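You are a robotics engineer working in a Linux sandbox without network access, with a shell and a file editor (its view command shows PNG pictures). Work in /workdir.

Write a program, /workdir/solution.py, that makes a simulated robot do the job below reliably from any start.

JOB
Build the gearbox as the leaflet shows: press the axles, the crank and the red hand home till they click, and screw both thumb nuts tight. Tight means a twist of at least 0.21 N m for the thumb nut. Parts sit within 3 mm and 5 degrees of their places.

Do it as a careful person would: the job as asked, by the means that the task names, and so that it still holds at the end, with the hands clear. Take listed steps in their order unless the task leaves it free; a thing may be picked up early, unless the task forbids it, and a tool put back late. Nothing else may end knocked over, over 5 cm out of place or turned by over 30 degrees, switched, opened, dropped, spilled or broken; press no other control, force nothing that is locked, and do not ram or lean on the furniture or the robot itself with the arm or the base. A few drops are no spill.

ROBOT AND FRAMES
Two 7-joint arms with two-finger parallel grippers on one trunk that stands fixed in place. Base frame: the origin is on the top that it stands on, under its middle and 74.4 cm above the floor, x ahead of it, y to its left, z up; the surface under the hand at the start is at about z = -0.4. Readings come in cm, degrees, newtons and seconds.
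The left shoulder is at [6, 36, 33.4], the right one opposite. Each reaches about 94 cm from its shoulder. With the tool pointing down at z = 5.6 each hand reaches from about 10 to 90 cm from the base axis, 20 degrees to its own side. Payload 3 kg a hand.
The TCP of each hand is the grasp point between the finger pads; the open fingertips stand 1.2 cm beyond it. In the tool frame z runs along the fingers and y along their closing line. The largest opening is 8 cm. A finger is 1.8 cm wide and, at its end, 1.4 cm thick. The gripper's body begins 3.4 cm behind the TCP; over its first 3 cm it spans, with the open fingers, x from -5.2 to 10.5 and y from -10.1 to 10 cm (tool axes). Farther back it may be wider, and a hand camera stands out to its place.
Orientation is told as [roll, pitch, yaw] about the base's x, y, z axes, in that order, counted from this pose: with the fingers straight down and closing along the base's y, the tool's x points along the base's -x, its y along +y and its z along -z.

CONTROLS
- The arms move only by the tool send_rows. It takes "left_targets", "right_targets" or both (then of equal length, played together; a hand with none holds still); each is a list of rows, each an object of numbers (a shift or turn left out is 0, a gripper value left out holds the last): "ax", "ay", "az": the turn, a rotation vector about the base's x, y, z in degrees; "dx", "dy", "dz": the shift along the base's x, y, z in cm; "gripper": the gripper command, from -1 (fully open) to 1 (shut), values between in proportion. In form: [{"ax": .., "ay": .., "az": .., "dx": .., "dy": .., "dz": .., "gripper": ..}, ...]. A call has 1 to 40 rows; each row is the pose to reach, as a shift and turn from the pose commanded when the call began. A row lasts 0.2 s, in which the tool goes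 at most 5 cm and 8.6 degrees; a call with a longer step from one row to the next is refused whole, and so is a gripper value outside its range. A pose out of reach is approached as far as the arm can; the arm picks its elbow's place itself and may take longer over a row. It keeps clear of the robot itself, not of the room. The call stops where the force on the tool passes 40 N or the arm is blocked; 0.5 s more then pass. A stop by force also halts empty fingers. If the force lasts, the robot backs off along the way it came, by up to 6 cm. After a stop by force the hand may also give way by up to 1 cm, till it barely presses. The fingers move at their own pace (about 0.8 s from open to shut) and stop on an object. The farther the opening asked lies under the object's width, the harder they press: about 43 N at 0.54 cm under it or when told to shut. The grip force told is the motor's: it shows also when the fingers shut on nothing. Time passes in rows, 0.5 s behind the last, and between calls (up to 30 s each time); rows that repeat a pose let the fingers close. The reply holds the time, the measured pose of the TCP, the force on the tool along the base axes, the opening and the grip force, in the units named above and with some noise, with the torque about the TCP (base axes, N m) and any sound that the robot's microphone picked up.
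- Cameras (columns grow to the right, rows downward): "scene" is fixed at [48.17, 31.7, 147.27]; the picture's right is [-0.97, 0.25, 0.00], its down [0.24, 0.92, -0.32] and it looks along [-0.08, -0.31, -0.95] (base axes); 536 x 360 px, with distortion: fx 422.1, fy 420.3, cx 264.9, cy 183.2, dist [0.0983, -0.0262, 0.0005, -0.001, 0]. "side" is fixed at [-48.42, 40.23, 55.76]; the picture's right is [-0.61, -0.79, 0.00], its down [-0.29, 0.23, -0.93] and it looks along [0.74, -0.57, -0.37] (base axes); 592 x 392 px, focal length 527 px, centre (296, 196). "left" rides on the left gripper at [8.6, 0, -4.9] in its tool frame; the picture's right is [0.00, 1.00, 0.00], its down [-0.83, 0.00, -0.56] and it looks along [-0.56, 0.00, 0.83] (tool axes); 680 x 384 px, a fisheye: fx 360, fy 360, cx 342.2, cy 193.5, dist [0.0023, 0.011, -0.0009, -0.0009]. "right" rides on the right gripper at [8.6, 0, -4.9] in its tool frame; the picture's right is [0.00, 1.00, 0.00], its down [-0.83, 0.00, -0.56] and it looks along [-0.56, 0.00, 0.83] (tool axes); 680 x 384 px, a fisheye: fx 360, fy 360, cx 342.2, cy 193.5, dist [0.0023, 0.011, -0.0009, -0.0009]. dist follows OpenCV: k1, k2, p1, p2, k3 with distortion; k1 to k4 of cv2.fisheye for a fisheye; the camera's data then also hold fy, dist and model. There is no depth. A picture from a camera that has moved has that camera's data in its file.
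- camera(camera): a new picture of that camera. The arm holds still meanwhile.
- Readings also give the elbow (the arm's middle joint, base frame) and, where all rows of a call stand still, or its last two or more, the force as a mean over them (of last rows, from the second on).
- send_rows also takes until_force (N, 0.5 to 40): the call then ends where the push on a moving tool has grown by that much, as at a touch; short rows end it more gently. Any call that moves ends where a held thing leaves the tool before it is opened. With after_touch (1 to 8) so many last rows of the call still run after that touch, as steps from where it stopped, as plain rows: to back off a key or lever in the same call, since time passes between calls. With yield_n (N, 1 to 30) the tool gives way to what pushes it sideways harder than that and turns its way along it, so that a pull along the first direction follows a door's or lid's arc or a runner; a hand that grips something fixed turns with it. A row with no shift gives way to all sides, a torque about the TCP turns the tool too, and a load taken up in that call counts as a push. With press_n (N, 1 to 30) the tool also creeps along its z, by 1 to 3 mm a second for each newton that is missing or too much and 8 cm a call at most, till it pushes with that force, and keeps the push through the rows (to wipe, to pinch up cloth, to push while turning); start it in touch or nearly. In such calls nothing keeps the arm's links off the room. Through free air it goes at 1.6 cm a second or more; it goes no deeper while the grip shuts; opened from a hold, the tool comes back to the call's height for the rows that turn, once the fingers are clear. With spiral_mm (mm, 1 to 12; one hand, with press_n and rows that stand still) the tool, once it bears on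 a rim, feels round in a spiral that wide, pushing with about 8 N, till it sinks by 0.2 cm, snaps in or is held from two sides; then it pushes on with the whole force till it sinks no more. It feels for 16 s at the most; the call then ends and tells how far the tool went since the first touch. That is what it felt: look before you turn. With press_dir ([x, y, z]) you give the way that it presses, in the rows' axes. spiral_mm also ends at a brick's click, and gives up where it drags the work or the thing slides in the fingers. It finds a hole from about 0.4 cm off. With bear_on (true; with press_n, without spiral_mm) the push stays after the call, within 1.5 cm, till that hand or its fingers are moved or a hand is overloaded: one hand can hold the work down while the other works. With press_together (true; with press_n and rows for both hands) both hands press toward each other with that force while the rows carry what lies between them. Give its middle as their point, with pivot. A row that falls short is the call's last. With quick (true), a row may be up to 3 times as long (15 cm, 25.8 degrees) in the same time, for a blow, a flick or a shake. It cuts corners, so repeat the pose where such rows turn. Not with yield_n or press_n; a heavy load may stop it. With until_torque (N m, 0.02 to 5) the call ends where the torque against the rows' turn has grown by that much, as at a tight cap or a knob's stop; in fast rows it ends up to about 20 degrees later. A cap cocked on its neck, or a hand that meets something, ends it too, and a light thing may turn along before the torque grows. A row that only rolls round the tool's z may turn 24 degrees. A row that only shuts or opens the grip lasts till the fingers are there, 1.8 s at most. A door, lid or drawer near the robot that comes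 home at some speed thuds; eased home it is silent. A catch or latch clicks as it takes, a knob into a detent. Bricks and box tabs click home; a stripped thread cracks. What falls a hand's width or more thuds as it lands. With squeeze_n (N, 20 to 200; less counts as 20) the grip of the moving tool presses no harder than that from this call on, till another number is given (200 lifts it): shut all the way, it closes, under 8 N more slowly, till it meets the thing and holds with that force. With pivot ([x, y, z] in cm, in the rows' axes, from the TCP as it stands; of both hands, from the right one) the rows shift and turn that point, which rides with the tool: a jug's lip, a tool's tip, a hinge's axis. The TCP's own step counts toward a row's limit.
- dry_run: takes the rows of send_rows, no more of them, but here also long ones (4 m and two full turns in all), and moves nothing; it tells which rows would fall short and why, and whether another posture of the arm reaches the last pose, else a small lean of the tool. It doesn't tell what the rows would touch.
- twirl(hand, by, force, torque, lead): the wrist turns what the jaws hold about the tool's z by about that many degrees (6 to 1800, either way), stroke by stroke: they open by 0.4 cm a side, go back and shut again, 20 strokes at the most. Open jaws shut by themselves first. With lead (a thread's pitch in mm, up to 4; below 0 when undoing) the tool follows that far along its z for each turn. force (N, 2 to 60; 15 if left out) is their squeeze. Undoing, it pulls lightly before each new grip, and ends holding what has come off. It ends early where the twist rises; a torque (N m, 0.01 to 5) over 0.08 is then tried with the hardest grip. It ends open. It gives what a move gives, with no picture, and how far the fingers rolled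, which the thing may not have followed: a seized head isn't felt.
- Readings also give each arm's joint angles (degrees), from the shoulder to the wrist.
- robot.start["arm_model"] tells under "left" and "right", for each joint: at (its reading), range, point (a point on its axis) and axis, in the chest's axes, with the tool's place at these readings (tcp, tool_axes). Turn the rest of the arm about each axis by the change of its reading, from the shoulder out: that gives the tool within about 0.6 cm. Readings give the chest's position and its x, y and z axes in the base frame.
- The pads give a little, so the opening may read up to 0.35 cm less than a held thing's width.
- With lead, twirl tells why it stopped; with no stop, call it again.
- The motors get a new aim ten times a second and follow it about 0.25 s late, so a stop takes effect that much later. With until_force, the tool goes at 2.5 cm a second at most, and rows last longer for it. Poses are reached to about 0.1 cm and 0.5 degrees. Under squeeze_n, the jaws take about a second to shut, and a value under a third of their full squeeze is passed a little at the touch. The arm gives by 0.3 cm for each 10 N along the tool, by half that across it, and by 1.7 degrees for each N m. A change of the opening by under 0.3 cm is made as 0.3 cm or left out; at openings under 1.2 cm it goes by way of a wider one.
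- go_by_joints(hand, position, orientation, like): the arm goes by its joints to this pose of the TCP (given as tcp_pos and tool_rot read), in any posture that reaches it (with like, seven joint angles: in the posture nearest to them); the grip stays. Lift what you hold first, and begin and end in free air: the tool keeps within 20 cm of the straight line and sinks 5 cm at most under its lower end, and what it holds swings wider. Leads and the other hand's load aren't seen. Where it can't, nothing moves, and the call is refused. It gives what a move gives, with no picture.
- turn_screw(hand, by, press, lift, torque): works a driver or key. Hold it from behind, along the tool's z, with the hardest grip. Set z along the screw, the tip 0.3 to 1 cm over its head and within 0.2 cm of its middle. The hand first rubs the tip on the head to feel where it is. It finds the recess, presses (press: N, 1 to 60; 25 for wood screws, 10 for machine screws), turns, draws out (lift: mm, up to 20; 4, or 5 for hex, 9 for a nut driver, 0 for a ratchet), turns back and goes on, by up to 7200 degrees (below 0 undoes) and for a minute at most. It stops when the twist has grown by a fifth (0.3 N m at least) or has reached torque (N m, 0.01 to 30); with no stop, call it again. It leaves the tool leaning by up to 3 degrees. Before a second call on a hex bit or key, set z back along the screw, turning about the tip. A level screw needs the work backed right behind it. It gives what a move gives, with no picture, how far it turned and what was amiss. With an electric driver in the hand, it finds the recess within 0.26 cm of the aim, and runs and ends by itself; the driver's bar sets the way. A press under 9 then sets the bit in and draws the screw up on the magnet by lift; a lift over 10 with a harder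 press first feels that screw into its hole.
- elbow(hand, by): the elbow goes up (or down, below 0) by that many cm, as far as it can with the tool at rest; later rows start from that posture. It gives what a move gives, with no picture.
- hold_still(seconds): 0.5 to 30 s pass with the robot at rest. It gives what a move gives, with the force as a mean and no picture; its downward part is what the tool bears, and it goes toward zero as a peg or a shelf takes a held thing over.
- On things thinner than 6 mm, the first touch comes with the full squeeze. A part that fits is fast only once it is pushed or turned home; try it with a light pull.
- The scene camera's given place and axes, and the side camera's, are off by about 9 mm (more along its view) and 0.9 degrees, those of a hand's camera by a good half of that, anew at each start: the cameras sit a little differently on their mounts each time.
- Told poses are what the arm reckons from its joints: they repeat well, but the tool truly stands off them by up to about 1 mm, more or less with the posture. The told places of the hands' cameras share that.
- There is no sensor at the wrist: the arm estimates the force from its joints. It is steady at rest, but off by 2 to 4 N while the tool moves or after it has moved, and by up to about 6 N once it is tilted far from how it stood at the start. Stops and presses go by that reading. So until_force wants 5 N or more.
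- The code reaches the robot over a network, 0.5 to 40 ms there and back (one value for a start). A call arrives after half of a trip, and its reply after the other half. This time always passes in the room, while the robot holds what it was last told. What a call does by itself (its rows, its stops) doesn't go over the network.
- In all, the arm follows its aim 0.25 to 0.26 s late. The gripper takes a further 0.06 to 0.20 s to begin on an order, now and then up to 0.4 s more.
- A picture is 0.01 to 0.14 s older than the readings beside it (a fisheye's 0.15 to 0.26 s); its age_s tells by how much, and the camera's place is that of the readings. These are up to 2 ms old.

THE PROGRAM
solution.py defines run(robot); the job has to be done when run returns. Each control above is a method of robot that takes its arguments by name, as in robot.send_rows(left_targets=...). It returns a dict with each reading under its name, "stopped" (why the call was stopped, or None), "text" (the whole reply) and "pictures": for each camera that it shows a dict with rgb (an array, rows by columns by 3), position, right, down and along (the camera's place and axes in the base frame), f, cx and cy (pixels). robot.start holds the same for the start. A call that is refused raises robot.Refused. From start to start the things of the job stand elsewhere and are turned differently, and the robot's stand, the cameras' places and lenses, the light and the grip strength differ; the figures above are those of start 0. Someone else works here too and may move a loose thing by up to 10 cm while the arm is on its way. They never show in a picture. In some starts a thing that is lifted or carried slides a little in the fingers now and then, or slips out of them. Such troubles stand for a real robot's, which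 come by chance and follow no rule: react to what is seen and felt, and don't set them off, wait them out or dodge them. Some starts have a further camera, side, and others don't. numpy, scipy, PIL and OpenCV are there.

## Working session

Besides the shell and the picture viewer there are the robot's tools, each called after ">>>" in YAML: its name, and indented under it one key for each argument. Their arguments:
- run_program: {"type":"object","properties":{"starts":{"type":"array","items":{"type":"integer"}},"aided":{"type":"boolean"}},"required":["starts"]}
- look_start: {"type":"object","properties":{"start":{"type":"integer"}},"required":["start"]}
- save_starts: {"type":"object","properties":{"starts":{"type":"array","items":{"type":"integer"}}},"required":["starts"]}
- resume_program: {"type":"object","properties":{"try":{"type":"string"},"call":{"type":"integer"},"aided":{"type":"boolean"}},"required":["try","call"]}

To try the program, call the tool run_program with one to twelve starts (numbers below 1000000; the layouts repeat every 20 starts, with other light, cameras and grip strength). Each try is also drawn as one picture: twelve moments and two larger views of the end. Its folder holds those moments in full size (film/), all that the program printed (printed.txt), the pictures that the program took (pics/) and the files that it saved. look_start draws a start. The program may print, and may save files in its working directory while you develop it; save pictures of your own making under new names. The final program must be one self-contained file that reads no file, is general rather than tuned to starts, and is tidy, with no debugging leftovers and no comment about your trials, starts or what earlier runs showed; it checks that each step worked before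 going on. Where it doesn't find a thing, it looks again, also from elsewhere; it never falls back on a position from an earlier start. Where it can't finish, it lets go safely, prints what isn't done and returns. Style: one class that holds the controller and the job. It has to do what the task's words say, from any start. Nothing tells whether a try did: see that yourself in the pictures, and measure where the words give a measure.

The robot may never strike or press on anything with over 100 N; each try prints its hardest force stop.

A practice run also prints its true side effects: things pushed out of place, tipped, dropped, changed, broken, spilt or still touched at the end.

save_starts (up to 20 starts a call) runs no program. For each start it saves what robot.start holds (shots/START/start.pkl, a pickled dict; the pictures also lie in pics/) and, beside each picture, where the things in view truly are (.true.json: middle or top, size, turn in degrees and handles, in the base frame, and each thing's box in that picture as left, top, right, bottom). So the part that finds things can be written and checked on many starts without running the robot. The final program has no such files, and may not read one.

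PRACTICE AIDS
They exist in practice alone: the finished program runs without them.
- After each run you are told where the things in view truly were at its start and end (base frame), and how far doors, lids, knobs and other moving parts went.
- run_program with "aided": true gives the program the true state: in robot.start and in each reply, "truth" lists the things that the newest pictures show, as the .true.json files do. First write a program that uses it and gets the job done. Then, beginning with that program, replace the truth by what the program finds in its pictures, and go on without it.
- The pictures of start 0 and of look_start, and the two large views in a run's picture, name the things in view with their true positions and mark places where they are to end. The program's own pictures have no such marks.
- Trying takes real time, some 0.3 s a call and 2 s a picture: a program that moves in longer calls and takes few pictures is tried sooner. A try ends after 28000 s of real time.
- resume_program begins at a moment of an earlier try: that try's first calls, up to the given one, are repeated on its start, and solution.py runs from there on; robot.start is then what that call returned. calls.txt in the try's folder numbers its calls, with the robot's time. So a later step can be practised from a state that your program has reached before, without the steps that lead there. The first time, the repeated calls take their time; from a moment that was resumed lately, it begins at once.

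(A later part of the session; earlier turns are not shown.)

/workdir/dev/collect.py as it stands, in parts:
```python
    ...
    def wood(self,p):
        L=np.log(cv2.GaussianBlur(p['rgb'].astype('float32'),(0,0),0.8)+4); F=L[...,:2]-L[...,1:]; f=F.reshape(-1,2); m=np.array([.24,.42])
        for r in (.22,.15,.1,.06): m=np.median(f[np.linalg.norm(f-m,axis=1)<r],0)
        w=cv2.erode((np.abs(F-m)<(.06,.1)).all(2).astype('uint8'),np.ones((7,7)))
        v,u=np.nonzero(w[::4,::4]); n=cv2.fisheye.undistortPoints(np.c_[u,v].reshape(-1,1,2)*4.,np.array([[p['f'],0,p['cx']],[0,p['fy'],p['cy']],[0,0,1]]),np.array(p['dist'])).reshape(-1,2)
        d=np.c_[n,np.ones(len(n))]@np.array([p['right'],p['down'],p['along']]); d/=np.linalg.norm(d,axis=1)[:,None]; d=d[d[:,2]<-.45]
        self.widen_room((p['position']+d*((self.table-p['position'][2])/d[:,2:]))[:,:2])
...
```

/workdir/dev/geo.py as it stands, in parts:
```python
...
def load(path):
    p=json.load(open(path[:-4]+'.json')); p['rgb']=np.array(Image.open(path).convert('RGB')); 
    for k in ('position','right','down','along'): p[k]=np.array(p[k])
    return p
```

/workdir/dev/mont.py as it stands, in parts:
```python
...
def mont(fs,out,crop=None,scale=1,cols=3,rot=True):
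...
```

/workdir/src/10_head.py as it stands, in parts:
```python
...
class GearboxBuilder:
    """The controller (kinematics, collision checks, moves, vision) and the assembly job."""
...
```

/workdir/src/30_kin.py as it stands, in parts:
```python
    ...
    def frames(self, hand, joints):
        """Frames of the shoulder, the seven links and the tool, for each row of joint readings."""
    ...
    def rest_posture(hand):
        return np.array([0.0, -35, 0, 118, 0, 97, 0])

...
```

```bash
cd /workdir && ls && ls src dev data runs | head -100 && cat src/10_head.py && cat src/30_kin.py
```

```text
data
dev
pics
runs
shots
solution.py
src
start0
v
data:
views0.pkl
views1.pkl
views10.pkl
views11.pkl
views12.pkl
views13.pkl
views14.pkl
views15.pkl
views16.pkl
views17.pkl
views18.pkl
views19.pkl
views2.pkl
views3.pkl
views4.pkl
views5.pkl
views6.pkl
views7.pkl
views8.pkl

dev:
base.py
collect.py
geo.py
kin.py
mont.py

runs:
002_start0
003_start3
004_start3
005_start3
006_start18
007_start18
008_start16
009_start3
010_start0
010_start1
010_start10
010_start11
010_start12
010_start2
010_start3
010_start4
010_start5
010_start6
010_start7
010_start8
011_start13
011_start14
011_start15
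011_start16
011_start17
011_start18
011_start19

src:
10_head.py
30_kin.py
"""Builds the gearbox of the leaflet with two arms and their hand cameras.

Lengths are in cm, angles in degrees and forces in N. Places are in the robot's base frame,
and a pose is a 4 x 4 matrix.
"""
from itertools import product
from types import SimpleNamespace

import cv2
import numpy as np
from scipy.optimize import least_squares, minimize
from scipy.sparse.csgraph import dijkstra
from scipy.spatial import ConvexHull
from scipy.spatial.transform import Rotation


class GearboxBuilder:
    """The controller (kinematics, collision checks, moves, vision) and the assembly job."""

    # ------------------------------------------------------------------ the robot
    HANDS = ("left", "right")
    SIDE = {"left": 1, "right": -1}
    DOWN = np.diag([-1.0, 1.0, -1.0, 1.0])
    # Modified Denavit-Hartenberg rows: length, sine of the twist, offset.
    LINKS = ((0, 0, 0), (0, -1, 0), (0, 1, 31.6), (8.25, 1, 0), (-8.25, -1, 38.4), (0, 1, 0), (8.8, 1, 0))
    TOOL_LENGTH = 20.7
    JOINT_SIGN = {"left": np.array([-1, 1, -1, -1, -1, -1, -1]), "right": np.array([1, 1, 1, -1, 1, -1, 1])}
    JOINT_ZERO = np.array([0, 0, 0, 0, 0, 180, 0])
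    # Balls that cover an arm: link, centre in the link's frame, radius.
    ARM = np.array([
        (0, -1, 0, -28.4, 9.5), (0, -7, 0, -29, 9), (1, 0, -7.5, 0, 6), (1, 0, -3, -6, 5.5), (1, 0, 0, -12, 6),
        (1, 0, 0, -18, 7.5), (2, 0, 0, 0, 6), (2, 0, 0, 7.5, 6), (2, 0, -7, 3, 6), (2, 0, -12, 0, 6),
        (2, 0, -17, 0, 6), (3, 0, 0, -10, 6), (3, 0, 0, -6, 5), (3, 8, 6, 0, 5.5), (3, 8, 0, 0, 5.5),
        (4, -8, 9.5, 0, 6), (4, 0, 0, 6, 5.5), (4, -8, 6, 0, 5.5), (4, -8.25, 16.4, 0, 6), (5, 0, 7.5, 0, 5.5),
        (5, 0, 4, -17, 4), (6, 0, 0, 0, 5), (6, 8.8, -1, 0, 4.8), (6, 8.8, 3.5, 0, 5.2), (7, 0, 0, 7, 4.8)])
    # Balls that cover the gripper's body and its camera, in the tool frame.
    PALM = np.array(
        [(0, y, -5.7, 2.3) for y in range(-8, 9, 2)] + [(0, y, -9.5, 3.0) for y in (-7.4, -3.7, 0, 3.7, 7.4)]
        + [(x, y, -4.4, 1.0) for x in (-1, 1) for y in (-9.2, 9.2)]
        + [(0, -6.5, -13, 2.8), (0, 6.5, -13, 2.8), (9.3, 0, -6.0, 2.3), (5.5, 0, -7.5, 1.5), (-4.0, 0, -7.2, 2.4)])
    MAST = np.array(
        [(0, 0, 1, 6.2), (0, 0, 5, 6.0)] + [(x, y, 11.2, 2.2) for x in (3.5, 6.8) for y in (-1.5, 1.5)]
        + [(-4.5, 0, 11.5, 3.5), (-9.5, 0, 12, 4.5)] + [(-0.21 * z, 0, 12 + z, 3.0) for z in range(0, 90, 4)])
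    FINGERTIP = 1.2
    MOUNT = np.array([8.56, 0.0, -4.93])

    # ================================================================== geometry
    @staticmethod
    def pose(at=(0, 0, 0), yaw=0.0, pitch=0.0, roll=0.0):
        matrix = np.eye(4)
        matrix[:3, :3] = Rotation.from_euler("xyz", (roll, pitch, yaw), degrees=True).as_matrix()
        matrix[:3, 3] = at
        return matrix

    @staticmethod
    def shifted(pose, by):
        moved = pose.copy()
        moved[:3, 3] += by
        return moved

    @classmethod
    def raised(cls, pose, by):
        return cls.shifted(pose, (0, 0, by))

    @staticmethod
    def apply(pose, points):
        return np.asarray(points, float) @ pose[:3, :3].T + pose[:3, 3]

    @staticmethod
    def heading(vector):
        return float(np.degrees(np.arctan2(vector[1], vector[0])))

    @staticmethod
    def toward(angle):
        return np.array([np.cos(np.radians(angle)), np.sin(np.radians(angle)), 0.0])

    @staticmethod
    def wrap(angle, period=360.0):
        return (angle + period / 2) % period - period / 2

    @staticmethod
    def apart(first, second):
        """Distance of two places as seen from above."""
        return float(np.hypot(first[0] - second[0], first[1] - second[1]))

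    # ================================================================== kinematics
    def frames(self, hand, joints):
        """Frames of the shoulder, the seven links and the tool, for each row of joint readings."""
        angles = np.radians(np.atleast_2d(joints) * self.JOINT_SIGN[hand] + self.JOINT_ZERO)
        chain = [np.tile(self.shifted(np.eye(4), self.shoulder[hand]), (len(angles), 1, 1))]
        for angle, (length, twist, offset) in zip(angles.T, self.LINKS):
            flat = 1 - abs(twist)
            turn = np.tile(np.eye(4), (len(angles), 1, 1))
            turn[:, 0, 0] = turn[:, 1, 1] = np.cos(angle)
            turn[:, 1, 0], turn[:, 0, 1], turn[:, 2, 3] = np.sin(angle), -np.sin(angle), offset
            link = np.array([[1, 0, 0, length], [0, flat, -twist, 0], [0, twist, flat, 0], [0, 0, 0, 1]])
            chain.append(chain[-1] @ link @ turn)
        chain.append(chain[-1] @ self.raised(np.diag([-1.0, -1, 1, 1]), self.TOOL_LENGTH))
        return np.stack(chain, 1)

    def postures(self, hand, tool):
        """All postures for a tool pose, by branch and by the swing of the wrist about the tool's axis.

        Returns their joint readings (NaN where there is none) and their swings; 0 is the plain posture.
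        """
        upper, bend, fore, crook = self.LINKS[2][2], self.LINKS[3][0], self.LINKS[4][2], self.LINKS[6][0]
        axis = tool[:3, 2]
        line = tool[:3, 3] - self.TOOL_LENGTH * axis - self.shoulder[hand]
        plain = np.cross(axis, (-line[1], line[0], 0))
        plain /= np.linalg.norm(plain)
        swing = np.radians(np.arange(-180, 180, 5))[:, None]
        x6 = np.cos(swing) * plain + np.sin(swing) * np.cross(axis, plain)
        wrist = line - crook * x6
        first, second = np.hypot(upper, bend), np.hypot(fore, bend)

        def dot(a, b):
            return (a * b).sum(-1, keepdims=True)

        found = []
        with np.errstate(invalid="ignore"):
            q4 = (np.arccos((first ** 2 + second ** 2 - dot(wrist, wrist)) / (2 * first * second))
                  - np.pi - np.arctan2(bend, upper) - np.arctan2(bend, fore))
            across = upper * np.sin(q4) + bend * np.cos(q4) - bend
            along = upper * np.cos(q4) - bend * np.sin(q4) + fore
            out, up = dot(wrist, x6), -dot(wrist, axis)
            q7 = np.arctan2(dot(x6, tool[:3, 1]), -dot(x6, tool[:3, 0]))
            for flip, mirror in product((1, -1), repeat=2):
                q6 = (np.arctan2(out, up) + flip * np.arccos(along / np.hypot(out, up))) % (2 * np.pi)
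                y4, x5 = np.sin(q6) * x6 - np.cos(q6) * axis, np.cos(q6) * x6 + np.sin(q6) * axis
                x4 = (wrist - along * y4) / across
                q5 = np.arctan2(-dot(x5, np.cross(x4, y4)), dot(x5, x4))
                x3, z3 = np.cos(q4) * x4 - np.sin(q4) * y4, np.sin(q4) * x4 + np.cos(q4) * y4
                q1, q2 = np.arctan2(mirror * z3[:, 1:2], mirror * z3[:, :1]), mirror * np.arccos(z3[:, 2:])
                y2 = np.hstack([-np.sin(q1), np.cos(q1), 0 * q1])
                q3 = np.arctan2(dot(x3, y2), dot(x3, np.cross(y2, z3)))
                found.append(np.hstack([q1, q2, q3, q4, q5, q6, q7]))
        joints = (np.degrees(np.vstack(found)) - self.JOINT_ZERO) * self.JOINT_SIGN[hand]
        middle = self.limits[hand][6].mean()
        joints[:, 6] = middle + self.wrap(joints[:, 6] - middle)
        return joints, np.tile(np.degrees(swing[:, 0]), 4)

    def slack(self, hand, joints):
        """How far each joint is from its nearer end."""
        return np.minimum(joints - self.limits[hand][:, 0], self.limits[hand][:, 1] - joints)

    def joints(self, hand):
        return np.array(self.state[f"{hand}_joint angles"], float)

    def tool(self, hand):
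        return self.pose(self.state[f"{hand}_tcp_pos"], *self.state[f"{hand}_tool_rot"][::-1]) @ self.DOWN

    def opening(self, hand):
        return float(self.state[f"{hand}_opening"])

    def force(self, hand):
        return np.array(self.state[f"{hand}_ft_force"], float)

    def other(self, hand):
        return self.HANDS[hand == self.HANDS[0]]

    # ================================================================== collision checks
    def tool_balls(self, tools, opening, load=()):
        """Balls over the gripper, its fingers and its load, for each tool pose."""
        finger = np.array([(-0.3, 0.7, 0.45, 0.75), (0.3, 0.7, 0.45, 0.75), (0, 1.0, -0.7, 1.0), (0, 1.7, -2.4, 1.2)])
        finger[:, 1] += opening / 2
        local = np.vstack([self.PALM, finger, finger * (1, -1, 1, 1), np.reshape(load, (-1, 4))])
        centres = np.einsum("nij,bj->nbi", tools[:, :3, :3], local[:, :3]) + tools[:, None, :3, 3]
        return centres, local[:, 3]

    def arm_balls(self, frames):
        links = frames[:, self.ARM[:, 0].astype(int)]
        return np.einsum("nbij,bj->nbi", links[..., :3, :3], self.ARM[:, 1:4]) + links[..., :3, 3], self.ARM[:, 4]

    def robot_balls(self, hand, joints):
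        """Rows of centre and radius that cover an arm and its gripper in one posture."""
        frames = self.frames(hand, joints)
        return np.vstack([np.c_[centres[0], radii]
                          for centres, radii in (self.arm_balls(frames), self.tool_balls(frames[:, -1], 8.0))])

    @staticmethod
    def ball_gap(centres, radii, others, other_radii):
        offsets = centres[:, :, None] - others[..., None, :, :]
        return (np.sqrt(np.einsum("...i,...i", offsets, offsets)) - radii[:, None] - other_radii).min((1, 2))

    def room_gap(self, centres, radii, blocks):
        """Least distance of each set of balls from the table, the walls and the things on the table."""
        gaps = np.minimum(centres[..., 2] - self.table + 0.15,
                          -(centres[..., :2] @ self.walls[:, :2].T + self.walls[:, 2]).max(-1))
        if len(blocks):
            x, y, yaw, half_length, half_width, rounding, top = blocks.T
            low = centres[..., 2] - radii < top.max() + 4
            spots = centres[low][:, None]
            dx, dy = spots[..., 0] - x, spots[..., 1] - y
            cos, sin = np.cos(np.radians(yaw)), np.sin(np.radians(yaw))
            beside = np.hypot(np.maximum(np.abs(dx * cos + dy * sin) - half_length, 0),
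                              np.maximum(np.abs(dy * cos - dx * sin) - half_width, 0)) - rounding
            nearest = np.hypot(np.maximum(beside, 0), np.maximum(spots[..., 2] - top, 0)).min(1)
            gaps[low] = np.minimum(gaps[low], nearest)
        return (gaps - radii).min(1)

    def clearance(self, hand, joints, scene, opening, load=()):
        """Room to spare in each posture: below zero something would be touched."""
        frames = self.frames(hand, joints)
        arm, arm_radii = self.arm_balls(frames)
        tool, tool_radii = self.tool_balls(frames[:, -1], opening, load)
        link = self.ARM[:, 0]
        trunk, outer, wrist = link <= 2, link >= 3, link >= 5
        fixed = scene.balls[:, :3], scene.balls[:, 3]
        return np.min([
            self.room_gap(tool, tool_radii, scene.blocks) - 0.2,
            self.room_gap(arm[:, outer], arm_radii[outer], scene.blocks) - 1.5,
            self.ball_gap(tool, tool_radii, arm[:, trunk], arm_radii[trunk]) - 1.6,
            self.ball_gap(arm[:, wrist], arm_radii[wrist], arm[:, trunk], arm_radii[trunk]) - 2.0,
            self.ball_gap(tool, tool_radii, *fixed) - 1.2,
            self.ball_gap(arm[:, outer], arm_radii[outer], *fixed) - 2.5], 0)

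    def scene(self, hand, parked=False, without=()):
        """What one arm has to keep clear of, with the other arm where it is or as if it were parked."""
        other = self.other(hand)
        posture = self.rest_posture(other) if parked else self.joints(other)
        return SimpleNamespace(balls=np.vstack([self.MAST, self.robot_balls(other, posture)]),
                               blocks=self.blocks(without))

    def widen_room(self, places):
        """The room is convex, so everything between places known to be free is free too."""
        points = np.vstack([self.free, places])
        hull = ConvexHull(points)
        self.free = points[hull.vertices]
        self.walls = hull.equations - (0, 0, 2.0)

    # ================================================================== planning
    @staticmethod
    def rest_posture(hand):
        return np.array([0.0, -35, 0, 118, 0, 97, 0])

    def stations(self, hand, ways, scene, opening):
        """Rates short tool paths (lists of poses); returns the feasible ones, each with its best posture."""
        rated = []
        for way in ways:
            if self.room_gap(*self.tool_balls(np.array(way), opening), scene.blocks).min() < 0.2:
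                continue
            solved = [self.postures(hand, pose) for pose in way]
            joints, swing = np.array([each for each, _ in solved]), solved[0][1]
            slack = np.nan_to_num(self.slack(hand, joints), nan=-1).min(0)
            usable = np.flatnonzero((slack.min(1) > 1.5) & (np.nan_to_num(joints[..., 3]).min(0) > 38))
            if not len(usable):
                continue
            joints, swing, slack = joints[:, usable], np.abs(swing[usable]), slack[usable]
            strain = (np.minimum(swing / 20, 2.5) + np.abs(joints[0, :, 2]) / 120
                      + np.maximum(1 - slack / (12, 12, 12, 5, 12, 8, 25), 0).sum(1)
                      + np.maximum(65 - joints[..., 3].min(0), 0) / 20)
            for batch in np.split(np.argsort(strain), [1]):
                if not len(batch):
                    break
                room = self.clearance(hand, joints[:, batch].reshape(-1, 7), scene, opening)
                room = room.reshape(len(way), -1).min(0)
                cost = np.where(room > 0, strain[batch] + 1.5 * np.maximum(1 - room, 0), np.inf)
                if np.isfinite(cost.min()):
                    best = joints[0, batch[cost.argmin()]]
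                    detour = np.abs(best - self.joints(hand)).max() / 600
                    rated.append(SimpleNamespace(hand=hand, way=way, joints=best, cost=cost.min() + detour))
                    break
        return sorted(rated, key=lambda station: station.cost)

    def route(self, hand, goal, load):
        """Postures that lead to the goal by straight joint moves without touching anything, or None."""
        start, scene, opening = self.joints(hand), self.scene(hand), self.opening(hand)
        nodes = [start, goal]
        for end in (start, goal):
            tool = self.frames(hand, end)[0, -1]
            facing = self.heading(tool[:3, 3] - self.shoulder[hand])
            for (lean, fold), spin in product(((-8, 140), (-5, 115), (-30, 140), (20, 105)), (start[6], goal[6])):
                nodes.append([-self.SIDE[hand] * facing, lean, 0, fold, 0, 180 - lean - fold, spin])
            for out, up in product((-10, 0, 6, 12), (0, 7, 14)):
                near = self.postures(hand, self.shifted(tool, self.toward(facing) * out + (0, 0, up)))[0]
                near = near[np.nan_to_num(self.slack(hand, near)).min(1) > 2]
                if len(near) and (out or up):
                    nodes.append(near[np.abs(near - end).sum(1).argmin()])
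        mix = self.random.random((120, 1))
        nodes = np.vstack([nodes, start + mix * (goal - start) + self.random.normal(0, 22, (120, 7))])
        room = self.clearance(hand, nodes, scene, opening, load)
        keep = (room > 1.0) & (self.slack(hand, nodes).min(1) > 2) & (nodes[:, 3] > 35)
        keep[:2] = True
        nodes, room = nodes[keep], room[keep]
        length = np.linalg.norm((nodes[:, None] - nodes) * (1, 1, 0.7, 0.8, 0.4, 0.4, 0.2), axis=2) + 15
        length[:, 2:] += 10 * np.maximum(3 - room[2:], 0)
        cleared = set()
        for _ in range(400):
            before = dijkstra(length, indices=0, return_predecessors=True)[1]
            if before[1] < 0:
                break
            path = [1]
            while path[0]:
                path.insert(0, before[path[0]])
            for a, b in zip(path, path[1:]):
                if (a, b) not in cleared:
                    share = np.linspace(0, 1, int(length[a, b] / 2))
                    wanted = np.minimum(np.minimum(room[a] + 2 * share, room[b] + 2 * (1 - share)) - 0.4, 1.5)
                    between = nodes[a] + share[:, None] * (nodes[b] - nodes[a])
                    if (self.clearance(hand, between, scene, opening, load) < wanted).any():
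                        length[a, b] = 0
                        break
                    cleared.add((a, b))
            else:
                return nodes[path[1:]]
        return None

    # ================================================================== moves
    def call(self, control, **arguments):
        """Runs one of the robot's controls and keeps its readings."""
        self.state = getattr(self.robot, control)(**arguments)
        return self.state

    def travel(self, hand, goal, load=()):
        """Takes an arm to a posture through free air; tells whether it got there."""
        if np.abs(goal - self.joints(hand)).max() < 0.3:
            return True
        route = self.route(hand, goal, load)
        if route is None:
            return False
        for posture in route:
            tool = self.frames(hand, posture)[0, -1]
            turn = Rotation.from_matrix((tool @ self.DOWN)[:3, :3]).as_euler("xyz", degrees=True)
            try:
                self.call("go_by_joints", hand=hand, position=tool[:3, 3].tolist(), orientation=turn.tolist(),
                          like=posture.tolist())
            except self.robot.Refused:
                return False
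            if self.state["stopped"] or np.linalg.norm(self.tool(hand)[:3, 3] - tool[:3, 3]) > 1:
                return False
        return True

    def park(self, hand):
        if np.abs(self.joints(hand) - self.rest_posture(hand))[:6].max() < 5:
            return True
        return self.travel(hand, np.r_[self.rest_posture(hand)[:6], self.joints(hand)[6].clip(-150, 60)])

    def rows(self, hand, goal, step, turn_step=8.0, rest=0):
        """Rows that lead the tool in a straight line from where it is to a pose."""
        now = self.tool(hand)
        shift = goal[:3, 3] - now[:3, 3]
        turn = Rotation.from_matrix(goal[:3, :3] @ now[:3, :3].T).as_rotvec(degrees=True)
        count = int(np.clip(np.ceil(max(np.linalg.norm(shift) / step, np.linalg.norm(turn) / turn_step)), 1, 40 - rest))
        shares = np.r_[np.arange(1, count + 1) / count, np.ones(rest)]
        return [dict(zip(("dx", "dy", "dz", "ax", "ay", "az"), (share * np.r_[shift, turn]).tolist()))
                for share in shares]

    def move(self, hand, goal, step=2.5, turn_step=8.0, rest=0, **options):
        """Moves the tool straight to a pose; tells whether it got there."""
        self.call("send_rows", **{f"{hand}_targets": self.rows(hand, goal, step, turn_step, rest)}, **options)
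        return not self.state["stopped"] and np.linalg.norm(self.tool(hand)[:3, 3] - goal[:3, 3]) < 0.35

    def grip(self, hand, opening, **options):
        command = float(np.clip(1 - opening / 4, -1, 1))
        self.call("send_rows", **{f"{hand}_targets": [{"gripper": command}]}, **options)
        return self.opening(hand)
```

```bash
cd /workdir && cat dev/collect.py dev/geo.py dev/mont.py dev/base.py; cat runs/010_start11/printed.txt | head -60; nproc; free -g
```

```text
    def __init__(self, robot):
        self.robot = robot
        self.state = robot.start
        self.random = np.random.default_rng(0)
        model = robot.start["arm_model"]
        self.shoulder = {h: np.add(robot.start["chest position"], model[h]["point"][0]) for h in self.HANDS}
        self.limits = {h: np.array(model[h]["range"]) for h in self.HANDS}
        self.table = -0.5
        self.free = np.array([(-35, -44), (-35, 44), (15, -49), (15, 49),(45,-45),(45,45)], float)
        T=robot.start['truth']
        self.T=T
        for h in self.HANDS: self.wood(robot.start['pictures'][h])
        self.high=True
    def wood(self,p):
        L=np.log(cv2.GaussianBlur(p['rgb'].astype('float32'),(0,0),0.8)+4); F=L[...,:2]-L[...,1:]; f=F.reshape(-1,2); m=np.array([.24,.42])
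        for r in (.22,.15,.1,.06): m=np.median(f[np.linalg.norm(f-m,axis=1)<r],0)
        w=cv2.erode((np.abs(F-m)<(.06,.1)).all(2).astype('uint8'),np.ones((7,7)))
        v,u=np.nonzero(w[::4,::4]); n=cv2.fisheye.undistortPoints(np.c_[u,v].reshape(-1,1,2)*4.,np.array([[p['f'],0,p['cx']],[0,p['fy'],p['cy']],[0,0,1]]),np.array(p['dist'])).reshape(-1,2)
        d=np.c_[n,np.ones(len(n))]@np.array([p['right'],p['down'],p['along']]); d/=np.linalg.norm(d,axis=1)[:,None]; d=d[d[:,2]<-.45]
        self.widen_room((p['position']+d*((self.table-p['position'][2])/d[:,2:]))[:,:2])
    def blocks(self, without=()):
        c=self.T[0]['centre']
        return np.array([(75,c[1],0,8,30,0,27),(30,0,0,25,90,0,10.5)],float)
    def go(self,h,pose):
        st=self.stations(h,[[pose]],self.scene(h),8)
        t=time.time()
        ok=bool(st) and st[0].cost<3.5 and self.travel(h,st[0].joints)
        print(h,pose[:3,3].round(),st and (st[0].joints.round(),round(st[0].cost,1)),ok,self.state['time'],round(time.time()-t,1))
        if ok:
            p=self.robot.camera(camera=h)['pictures'][h]; self.wood(p); self.views.append((self.tag,h,p,self.tool(h),self.joints('left'),self.joints('right')))
        return ok
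import time,pickle
def run(robot):
    g=GearboxBuilder(robot); g.views=[]
    for h in g.HANDS: print(g.park(h))
    c=np.array(g.T[0]['centre']); c[2]=1.5
    for h in g.HANDS:
        g.tag='survey'
        for az,r,pitch in ((-72,36,36),(-40,34,40),(-40,44,5),(-3,44,5),(-3,34,40),(35,34,40),(35,44,5),(70,34,36)):
            az*=g.SIDE[h]; p=g.shoulder[h]+g.toward(az)*r; p[2]=33
            g.go(h,g.pose(p,az,pitch)@g.DOWN)
        g.tag='calib'
        az=g.heading(c-g.shoulder[h]); r=g.apart(c,g.shoulder[h])
        t=c+g.toward(az)*(np.clip(r,30,66)-r)
        for yaw,z,pitch in ((100,14,0),(45,22,0),(0,14,0),(0,15,30),(-60,22,0),(-120,14,0),(-180,18,0)):
            p=t.copy(); p[2]=z; yaw=az+yaw*g.SIDE[h]
            p-=g.toward(yaw)*((z-14)*0.4-pitch*0.12)
            g.go(h,g.pose(p,yaw,pitch)@g.DOWN)
        g.park(h)
    pickle.dump((robot.start,g.views),open('views.pkl','wb'))
    print(' '*3000)
import numpy as np, cv2, json, pickle
from PIL import Image
def Rc(p): return np.array([p['right'],p['down'],p['along']],float)
def K(p): return np.array([[p['f'],0,p['cx']],[0,p.get('fy',p['f']),p['cy']],[0,0,1.]])
def rays(p,uv):
    uv=np.asarray(uv,float).reshape(-1,1,2)
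    if p.get('model')=='fisheye': n=cv2.fisheye.undistortPoints(uv,K(p),np.array(p['dist'],float))
    else: n=cv2.undistortPoints(uv,K(p),np.array(p.get('dist',[0,0,0,0,0]),float))
    n=np.c_[n.reshape(-1,2),np.ones(len(n))]@Rc(p)
    return n/np.linalg.norm(n,axis=1,keepdims=True)
def proj(p,P):
    q=(np.asarray(P,float).reshape(-1,3)-np.array(p['position']))@Rc(p).T
    if p.get('model')=='fisheye':
        r=np.hypot(q[:,0],q[:,1]); th=np.arctan2(r,q[:,2]); k=p['dist']; t2=th*th
        s=th*(1+t2*(k[0]+t2*(k[1]+t2*(k[2]+t2*k[3]))))/np.maximum(r,1e-9)
        return np.c_[p['f']*q[:,0]*s+p['cx'],p['fy']*q[:,1]*s+p['cy']]
    return cv2.projectPoints(q,np.zeros(3),np.zeros(3),K(p),np.array(p.get('dist',[0,0,0,0,0]),float))[0].reshape(-1,2)
def tri(obs):
    A=np.zeros((3,3));b=np.zeros(3)
    for p,uv in obs:
        d=rays(p,uv)[0]; M=np.eye(3)-np.outer(d,d); A+=M; b+=M@np.array(p['position'])
    return np.linalg.solve(A,b)
def onz(p,uv,z):
    d=rays(p,uv); o=np.array(p['position']); return o+d*((z-o[2])/d[:,2])[:,None]
def load(path):
    p=json.load(open(path[:-4]+'.json')); p['rgb']=np.array(Image.open(path).convert('RGB')); 
    for k in ('position','right','down','along'): p[k]=np.array(p[k])
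    return p
import sys,glob
from PIL import Image, ImageDraw
def mont(fs,out,crop=None,scale=1,cols=3,rot=True):
    ims=[]
    for f in fs:
        im=Image.open(f).convert('RGB')
        if crop: im=im.crop(crop)
        if rot and ('left' in f or 'right' in f): im=im.rotate(180)
        im=im.resize((int(im.width*scale),int(im.height*scale)),Image.LANCZOS)
        ImageDraw.Draw(im).text((3,3),f.split('/')[-1],fill=(255,255,0))
        ims.append(im)
    w=max(i.width for i in ims);h=max(i.height for i in ims)
    W=Image.new('RGB',(w*min(cols,len(ims)),h*((len(ims)+cols-1)//cols)))
    for i,im in enumerate(ims): W.paste(im,((i%cols)*w,(i//cols)*h))
    W.save(out)
import numpy as np, cv2, json
from scipy.spatial.transform import Rotation as Rot
R0=np.diag([-1.,1,-1])
class B:
    def __init__(s,robot):
        s.r=robot; s.last=robot.start
        s.p={h:np.array(robot.start[h+'_tcp_pos'],float) for h in ('left','right')}
        s.R={h:Rot.from_euler('xyz',robot.start[h+'_tool_rot'],degrees=True) for h in ('left','right')}
    def go(s,h,p=None,rpy=None,grip=None,step=4.5,hold=0,**kw):
        p=s.p[h] if p is None else np.array(p,float)
        R=s.R[h] if rpy is None else Rot.from_euler('xyz',rpy,degrees=True)
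        d=p-s.p[h]; a=(R*s.R[h].inv()).as_rotvec(degrees=True)
        n=int(max(1,np.ceil(np.linalg.norm(d)/step),np.ceil(np.linalg.norm(a)/8)))
        rows=[]
        for i in list(range(1,n+1))+[n]*hold:
            r=dict(zip(('dx','dy','dz','ax','ay','az'),map(float,np.r_[d,a]*i/n)))
            if grip is not None: r['gripper']=grip
            rows.append(r)
        s.last=s.r.send_rows(**{h+'_targets':rows},**kw)
        s.p[h]=p; s.R[h]=R
        if s.last['stopped'] or 'press_n' in kw or np.linalg.norm(np.array(s.last[h+'_tcp_pos'])-p)>0.5: s.sync(h)
        return s.last
    def sync(s,h):
        s.p[h]=np.array(s.last[h+'_tcp_pos'],float); s.R[h]=Rot.from_euler('xyz',s.last[h+'_tool_rot'],degrees=True)
    def say(s,h,tag=''):
        L=s.last
        extra=[l for l in L['text'].split('\n') if not l.startswith(('left_','right_','chest','time'))]
        print(tag,L['time'],L[h+'_tcp_pos'],L[h+'_tool_rot'],'F',L[h+'_ft_force'],'T',L[h+'_wrist_torque'],'op',L[h+'_opening'],L[h+'_finger_force'],L['stopped'],extra)
    def view(s,h,tgt,dist,rpy):
        R=Rot.from_euler('xyz',rpy,degrees=True).as_matrix()@R0
        cam=np.array(tgt,float)-R@np.array([-0.56,0,0.83])*dist
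        s.go(h,cam-R@np.array([8.6,0,-4.9]),rpy,hold=2); s.say(h)
        return s.r.camera(camera=h)['pictures'][h]
    def up(s,h,z=18):
        p=s.p[h].copy(); p[2]=z; s.go(h,p)
True
True
left [17.  2. 33.] (array([ 72.,  -9.,  -0., 127.,  -0.,  98.,   0.]), np.float64(0.1)) True 8.3 2.5
left [32. 14. 33.] (array([ 40.,  -9.,   0., 128.,   0., 101.,   0.]), np.float64(0.0)) True 10.1 1.4
left [40.  8. 33.] (array([ 40., -15.,  -0., 135.,  -0.,  66.,   0.]), np.float64(0.1)) True 11.8 1.3
left [50. 34. 33.] (array([  3., -15.,   0., 135.,   0.,  66.,   0.]), np.float64(0.1)) True 13.7 1.7
left [40. 34. 33.] (array([  3.,  -9.,  -0., 128.,  -0., 101.,   0.]), np.float64(0.1)) True 15.4 1.3
left [34. 56. 33.] (array([-35.,  -9.,   0., 128.,  -0., 101.,   0.]), np.float64(0.1)) True 17.3 1.7
left [42. 61. 33.] (array([-35., -15.,   0., 135.,  -0.,  66.,   0.]), np.float64(0.1)) True 18.9 1.2
left [18. 68. 33.] (array([-70., -12.,  -0., 131.,   0.,  97.,   0.]), np.float64(0.1)) True 21.4 1.6
left [28. 15. 14.] (array([  7., -25.,  48., 172.,  38.,  31.,  75.]), np.float64(2.4)) True 24.3 2.1
left [25. 15. 22.] (array([ 79., -49., -38., 172., -35.,  55.,  75.]), np.float64(2.4)) True 28.3 3.1
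left [28. 15. 14.] (array([  7., -25.,  48., 172.,  38.,  31., -25.]), np.float64(2.4)) True 31.5 3.6
left [30. 13. 15.] (array([ 44.,  -0.,   0., 147.,   0.,  63.,   0.]), np.float64(0.1)) True 33.6 1.6
left [29. 18. 22.] (array([ 19., -42.,  24., 172.,  21.,  49., -81.]), np.float64(1.8)) True 36.3 2.9
left [28. 15. 14.] (array([   7.,  -25.,   48.,  172.,   38.,   31., -145.]), np.float64(2.4)) True 38.6 1.8
left [29. 14. 18.] (array([  44.,  -25.,   -0.,  170.,   -0.,   35., -180.]), np.float64(0.3)) True 40.9 2.7
right [17. -2. 33.] (array([ 72.,  -9.,  -0., 127.,  -0.,  98.,   0.]), np.float64(0.1)) True 46.8 2.9
right [ 32. -14.  33.] (array([ 40.,  -9.,   0., 128.,   0., 101.,   0.]), np.float64(0.0)) True 48.5 1.1
right [40. -8. 33.] (array([ 40., -15.,  -0., 135.,  -0.,  66.,   0.]), np.float64(0.1)) True 50.1 1.3
right [ 50. -34.  33.] [] False 50.1 0.0
right [ 40. -34.  33.] [] False 50.1 0.0
right [ 34. -56.  33.] [] False 50.1 0.0
right [ 42. -61.  33.] [] False 50.1 0.0
right [ 18. -68.  33.] [] False 50.1 0.0
right [26. 17. 14.] (array([ 70.,  20.,  -0., 124.,   0.,  37., 100.]), np.float64(0.4)) True 53.3 2.5
right [23. 16. 22.] (array([ 72.,   8.,   0., 126.,   0.,  46.,  47.]), np.float64(0.1)) True 55.3 1.7
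right [26. 17. 14.] (array([ 70.,  20.,  -0., 124.,   0.,  37.,   0.]), np.float64(0.1)) True 57.2 1.5
right [27. 20. 15.] (array([70., 40.,  0., 85., -0., 85.,  0.]), np.float64(0.1)) True 60.1 3.2
right [28. 15. 22.] (array([ 67.,   9.,   0., 125.,  -0.,  46., -63.]), np.float64(0.1)) True 62.4 1.6
right [26. 17. 14.] (array([  70.,   20.,   -0.,  124.,    0.,   37., -120.]), np.float64(0.1)) True 64.6 1.8
right [26. 19. 18.] (array([  70.,   17.,   -0.,  119.,    0.,   43., -180.]), np.float64(0.1)) True 66.8 1.8
                                                                                                                                                                                                                                                                                                                                                                                                                                                                                                                                                                                                                                                                                                                                                                                                                                                                                                                                                                                                                                                                                                                                                                                                                                                                                                                                                                                                                                                                                                                                                                                                                                                                                                                                                                                                                                                                                                                                                      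                                                                                                                                                                                                                                                                                                                                                                                                                                                                                                                                                                                                                                                                                                                                                                                                                                                                                                                                                                                                                                                                                                                                                                  
2
               total        used        free      shared  buff/cache   available
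Mem:               3           0           2           0           1           3
Swap:              0           0           0
```

```bash
cd /workdir && ls runs/010_start11 runs/010_start11/film; cat runs/010_start11/calls.txt | cut -c1-200 | tail -20
```

```text
runs/010_start11:
calls.txt
film
film.png
pics
printed.txt
solution.py
views.pkl

runs/010_start11/film:
00_0s.png
01_6s.png
02_12s.png
03_17s.png
04_24s.png
05_31s.png
06_39s.png
07_47s.png
08_53s.png
09_58s.png
10_65s.png
11_69s.png
37 48.5 s go_by_joints
38 48.5 s camera
39 50.1 s go_by_joints
40 50.1 s camera
41 53.3 s go_by_joints
42 53.3 s camera
43 55.3 s go_by_joints
44 55.3 s camera
45 57.2 s go_by_joints
46 57.2 s camera
47 58.5 s go_by_joints
48 60.1 s go_by_joints
49 60.1 s camera
50 62.4 s go_by_joints
51 62.5 s camera
52 64.6 s go_by_joints
53 64.6 s camera
54 66.8 s go_by_joints
55 66.8 s camera
56 69.4 s go_by_joints
```

View /workdir/runs/010_start11/film.png

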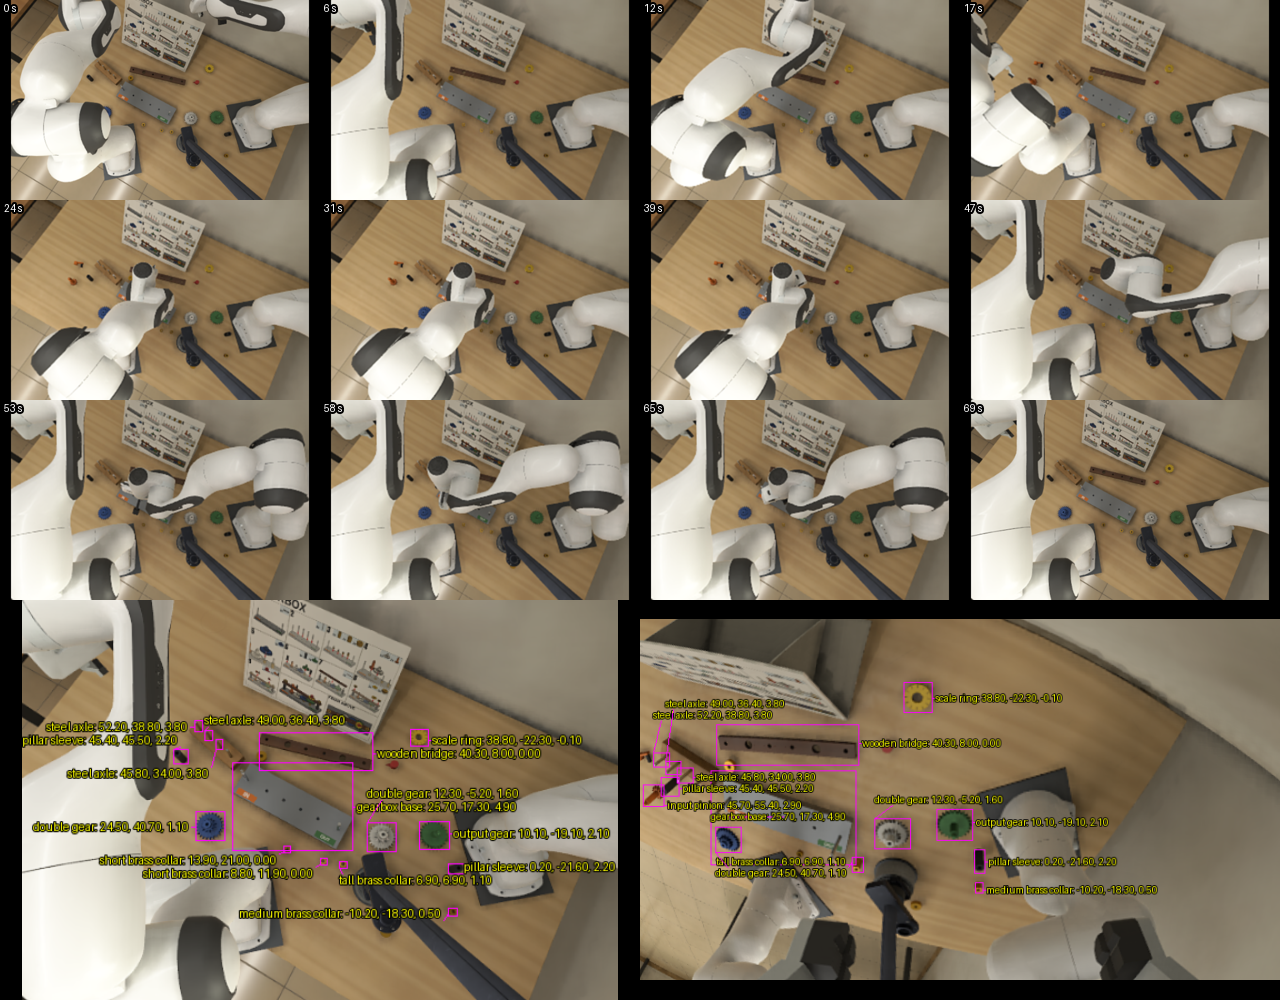

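```bash
cd /workdir && cat > /tmp/t.py <<'E'
import pickle,numpy as np,sys
sys.path.insert(0,'dev')
exec(open('src/10_head.py').read()+open('src/30_kin.py').read()+open('dev/collect.py').read())
class R: pass
for s in (11,):
    st,V=pickle.load(open(f'data/views{s}.pkl','rb')); r=R(); r.start=st
    g=GearboxBuilder(r)
    print(g.frames('right',g.rest_posture('right'))[0,-1].round(2))
    g.free=np.array([(0,0),(6,36),(6,-36)],float)
    for v in V: g.wood(v[2])
    print(g.free.round())
for s in range(20):
    if s==9: continue
    st,V=pickle.load(open(f'data/views{s}.pkl','rb'))
    print(s,st['left_tcp_pos'],st['right_tcp_pos'],st['left_elbow'],st['right_elbow'],list(st['pictures']))
E
python3 /tmp/t.py; python3 -c "
import sys; sys.path.insert(0,'dev')
from mont import mont
import glob
fs=[glob.glob(f'runs/004_start3/pics/{n:03d}_*.png')[0] for n in (35,37,10,14)]
mont(fs,'v/a.png',cols=2,scale=1.4)
"
```

```text
[[ -1.     0.    -0.    40.55]
 [  0.     1.     0.   -36.  ]
 [  0.     0.    -1.    56.2 ]
 [  0.     0.     0.     1.  ]]
[[111.  42.]
 [ 71. 119.]
 [-30. 117.]
 [-31. 114.]
 [-53.  57.]
 [-47. -15.]
 [-36. -30.]
 [-24. -38.]
 [ 15. -62.]
 [ 24. -66.]
 [ 27. -64.]
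 [ 98.  19.]
 [107.  31.]
 [107.  32.]
 [111.  39.]]
0 [48.55, -0.08, 30.8] [33.24, -49.77, 36.67] [13.81, 29.8, 64.5] [-9.9, -28.89, 61.11] ['scene', 'right', 'left', 'side']
1 [39.12, 47.6, 31.49] [57.25, 4.67, 30.94] [-4.39, 32.01, 64.1] [20.91, -25.19, 60.4] ['scene', 'right', 'left', 'side']
2 [55.36, -8.27, 29.44] [37.13, -56.01, 28.3] [19.82, 22.4, 59.72] [-0.19, -31.51, 65.19] ['scene', 'right', 'left', 'side']
3 [60.36, 28.42, 31.75] [57.35, -25.42, 35.08] [14.7, 34.79, 64.91] [11.39, -34.59, 65.59] ['scene', 'right', 'left', 'side']
4 [48.04, 25.34, 34.05] [53.33, -17.98, 29.61] [2.7, 35.59, 65.91] [11.2, -33.79, 65.61] ['scene', 'right', 'left', 'side']
5 [48.16, 46.81, 31.86] [60.17, -3.73, 32.29] [3.9, 35.39, 66.0] [20.09, -28.31, 61.91] ['scene', 'right', 'left', 'side']
6 [53.59, 21.7, 33.38] [50.24, -15.38, 31.71] [9.09, 34.5, 65.91] [8.42, -33.81, 65.9] ['scene', 'right', 'left', 'side']
7 [46.64, 38.25, 37.51] [56.62, -9.01, 38.25] [-0.69, 36.19, 65.39] [14.62, -31.6, 64.6] ['scene', 'right', 'left', 'side']
8 [49.06, 45.89, 28.86] [52.0, 2.47, 35.35] [5.71, 36.11, 66.11] [15.89, -28.21, 63.51] ['scene', 'right', 'left', 'side']
10 [57.39, 25.93, 28.3] [54.56, -20.97, 36.83] [13.59, 34.49, 65.09] [9.39, -34.49, 65.9] ['scene', 'right', 'left', 'side']
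11 [53.11, 31.1, 31.54] [51.14, -18.04, 34.32] [7.71, 35.51, 65.99] [7.69, -34.62, 65.99] ['scene', 'right', 'left', 'side']
12 [40.97, 44.52, 27.66] [60.33, 9.44, 29.96] [-2.19, 34.01, 65.0] [24.19, -21.6, 56.39] ['scene', 'right', 'left', 'side']
13 [51.38, 40.33, 29.32] [60.73, -0.94, 32.04] [6.9, 36.0, 66.01] [21.19, -26.81, 60.8] ['scene', 'right', 'left', 'side']
14 [59.65, -7.86, 31.96] [38.73, -41.65, 26.99] [23.49, 23.3, 57.9] [-4.9, -32.9, 64.01] ['scene', 'right', 'left', 'side']
15 [43.99, 29.08, 38.18] [56.6, -10.45, 32.32] [-3.07, 35.99, 64.81] [15.3, -31.5, 64.42] ['scene', 'right', 'left', 'side']
16 [57.04, 21.37, 23.4] [46.04, -26.6, 23.75] [16.29, 33.28, 64.3] [5.32, -35.1, 66.01] ['scene', 'right', 'left', 'side']
17 [52.34, 16.24, 28.39] [57.61, -39.64, 31.75] [11.19, 33.3, 65.51] [11.9, -36.4, 65.51] ['scene', 'right', 'left', 'side']
18 [54.87, -11.06, 33.32] [33.46, -49.39, 30.24] [21.2, 22.8, 59.1] [-13.01, -41.38, 59.4] ['scene', 'right', 'left', 'side']
19 [56.34, 17.56, 30.74] [55.28, -42.08, 28.69] [13.5, 33.22, 65.1] [11.11, -36.69, 65.7] ['scene', 'right', 'left', 'side']
```

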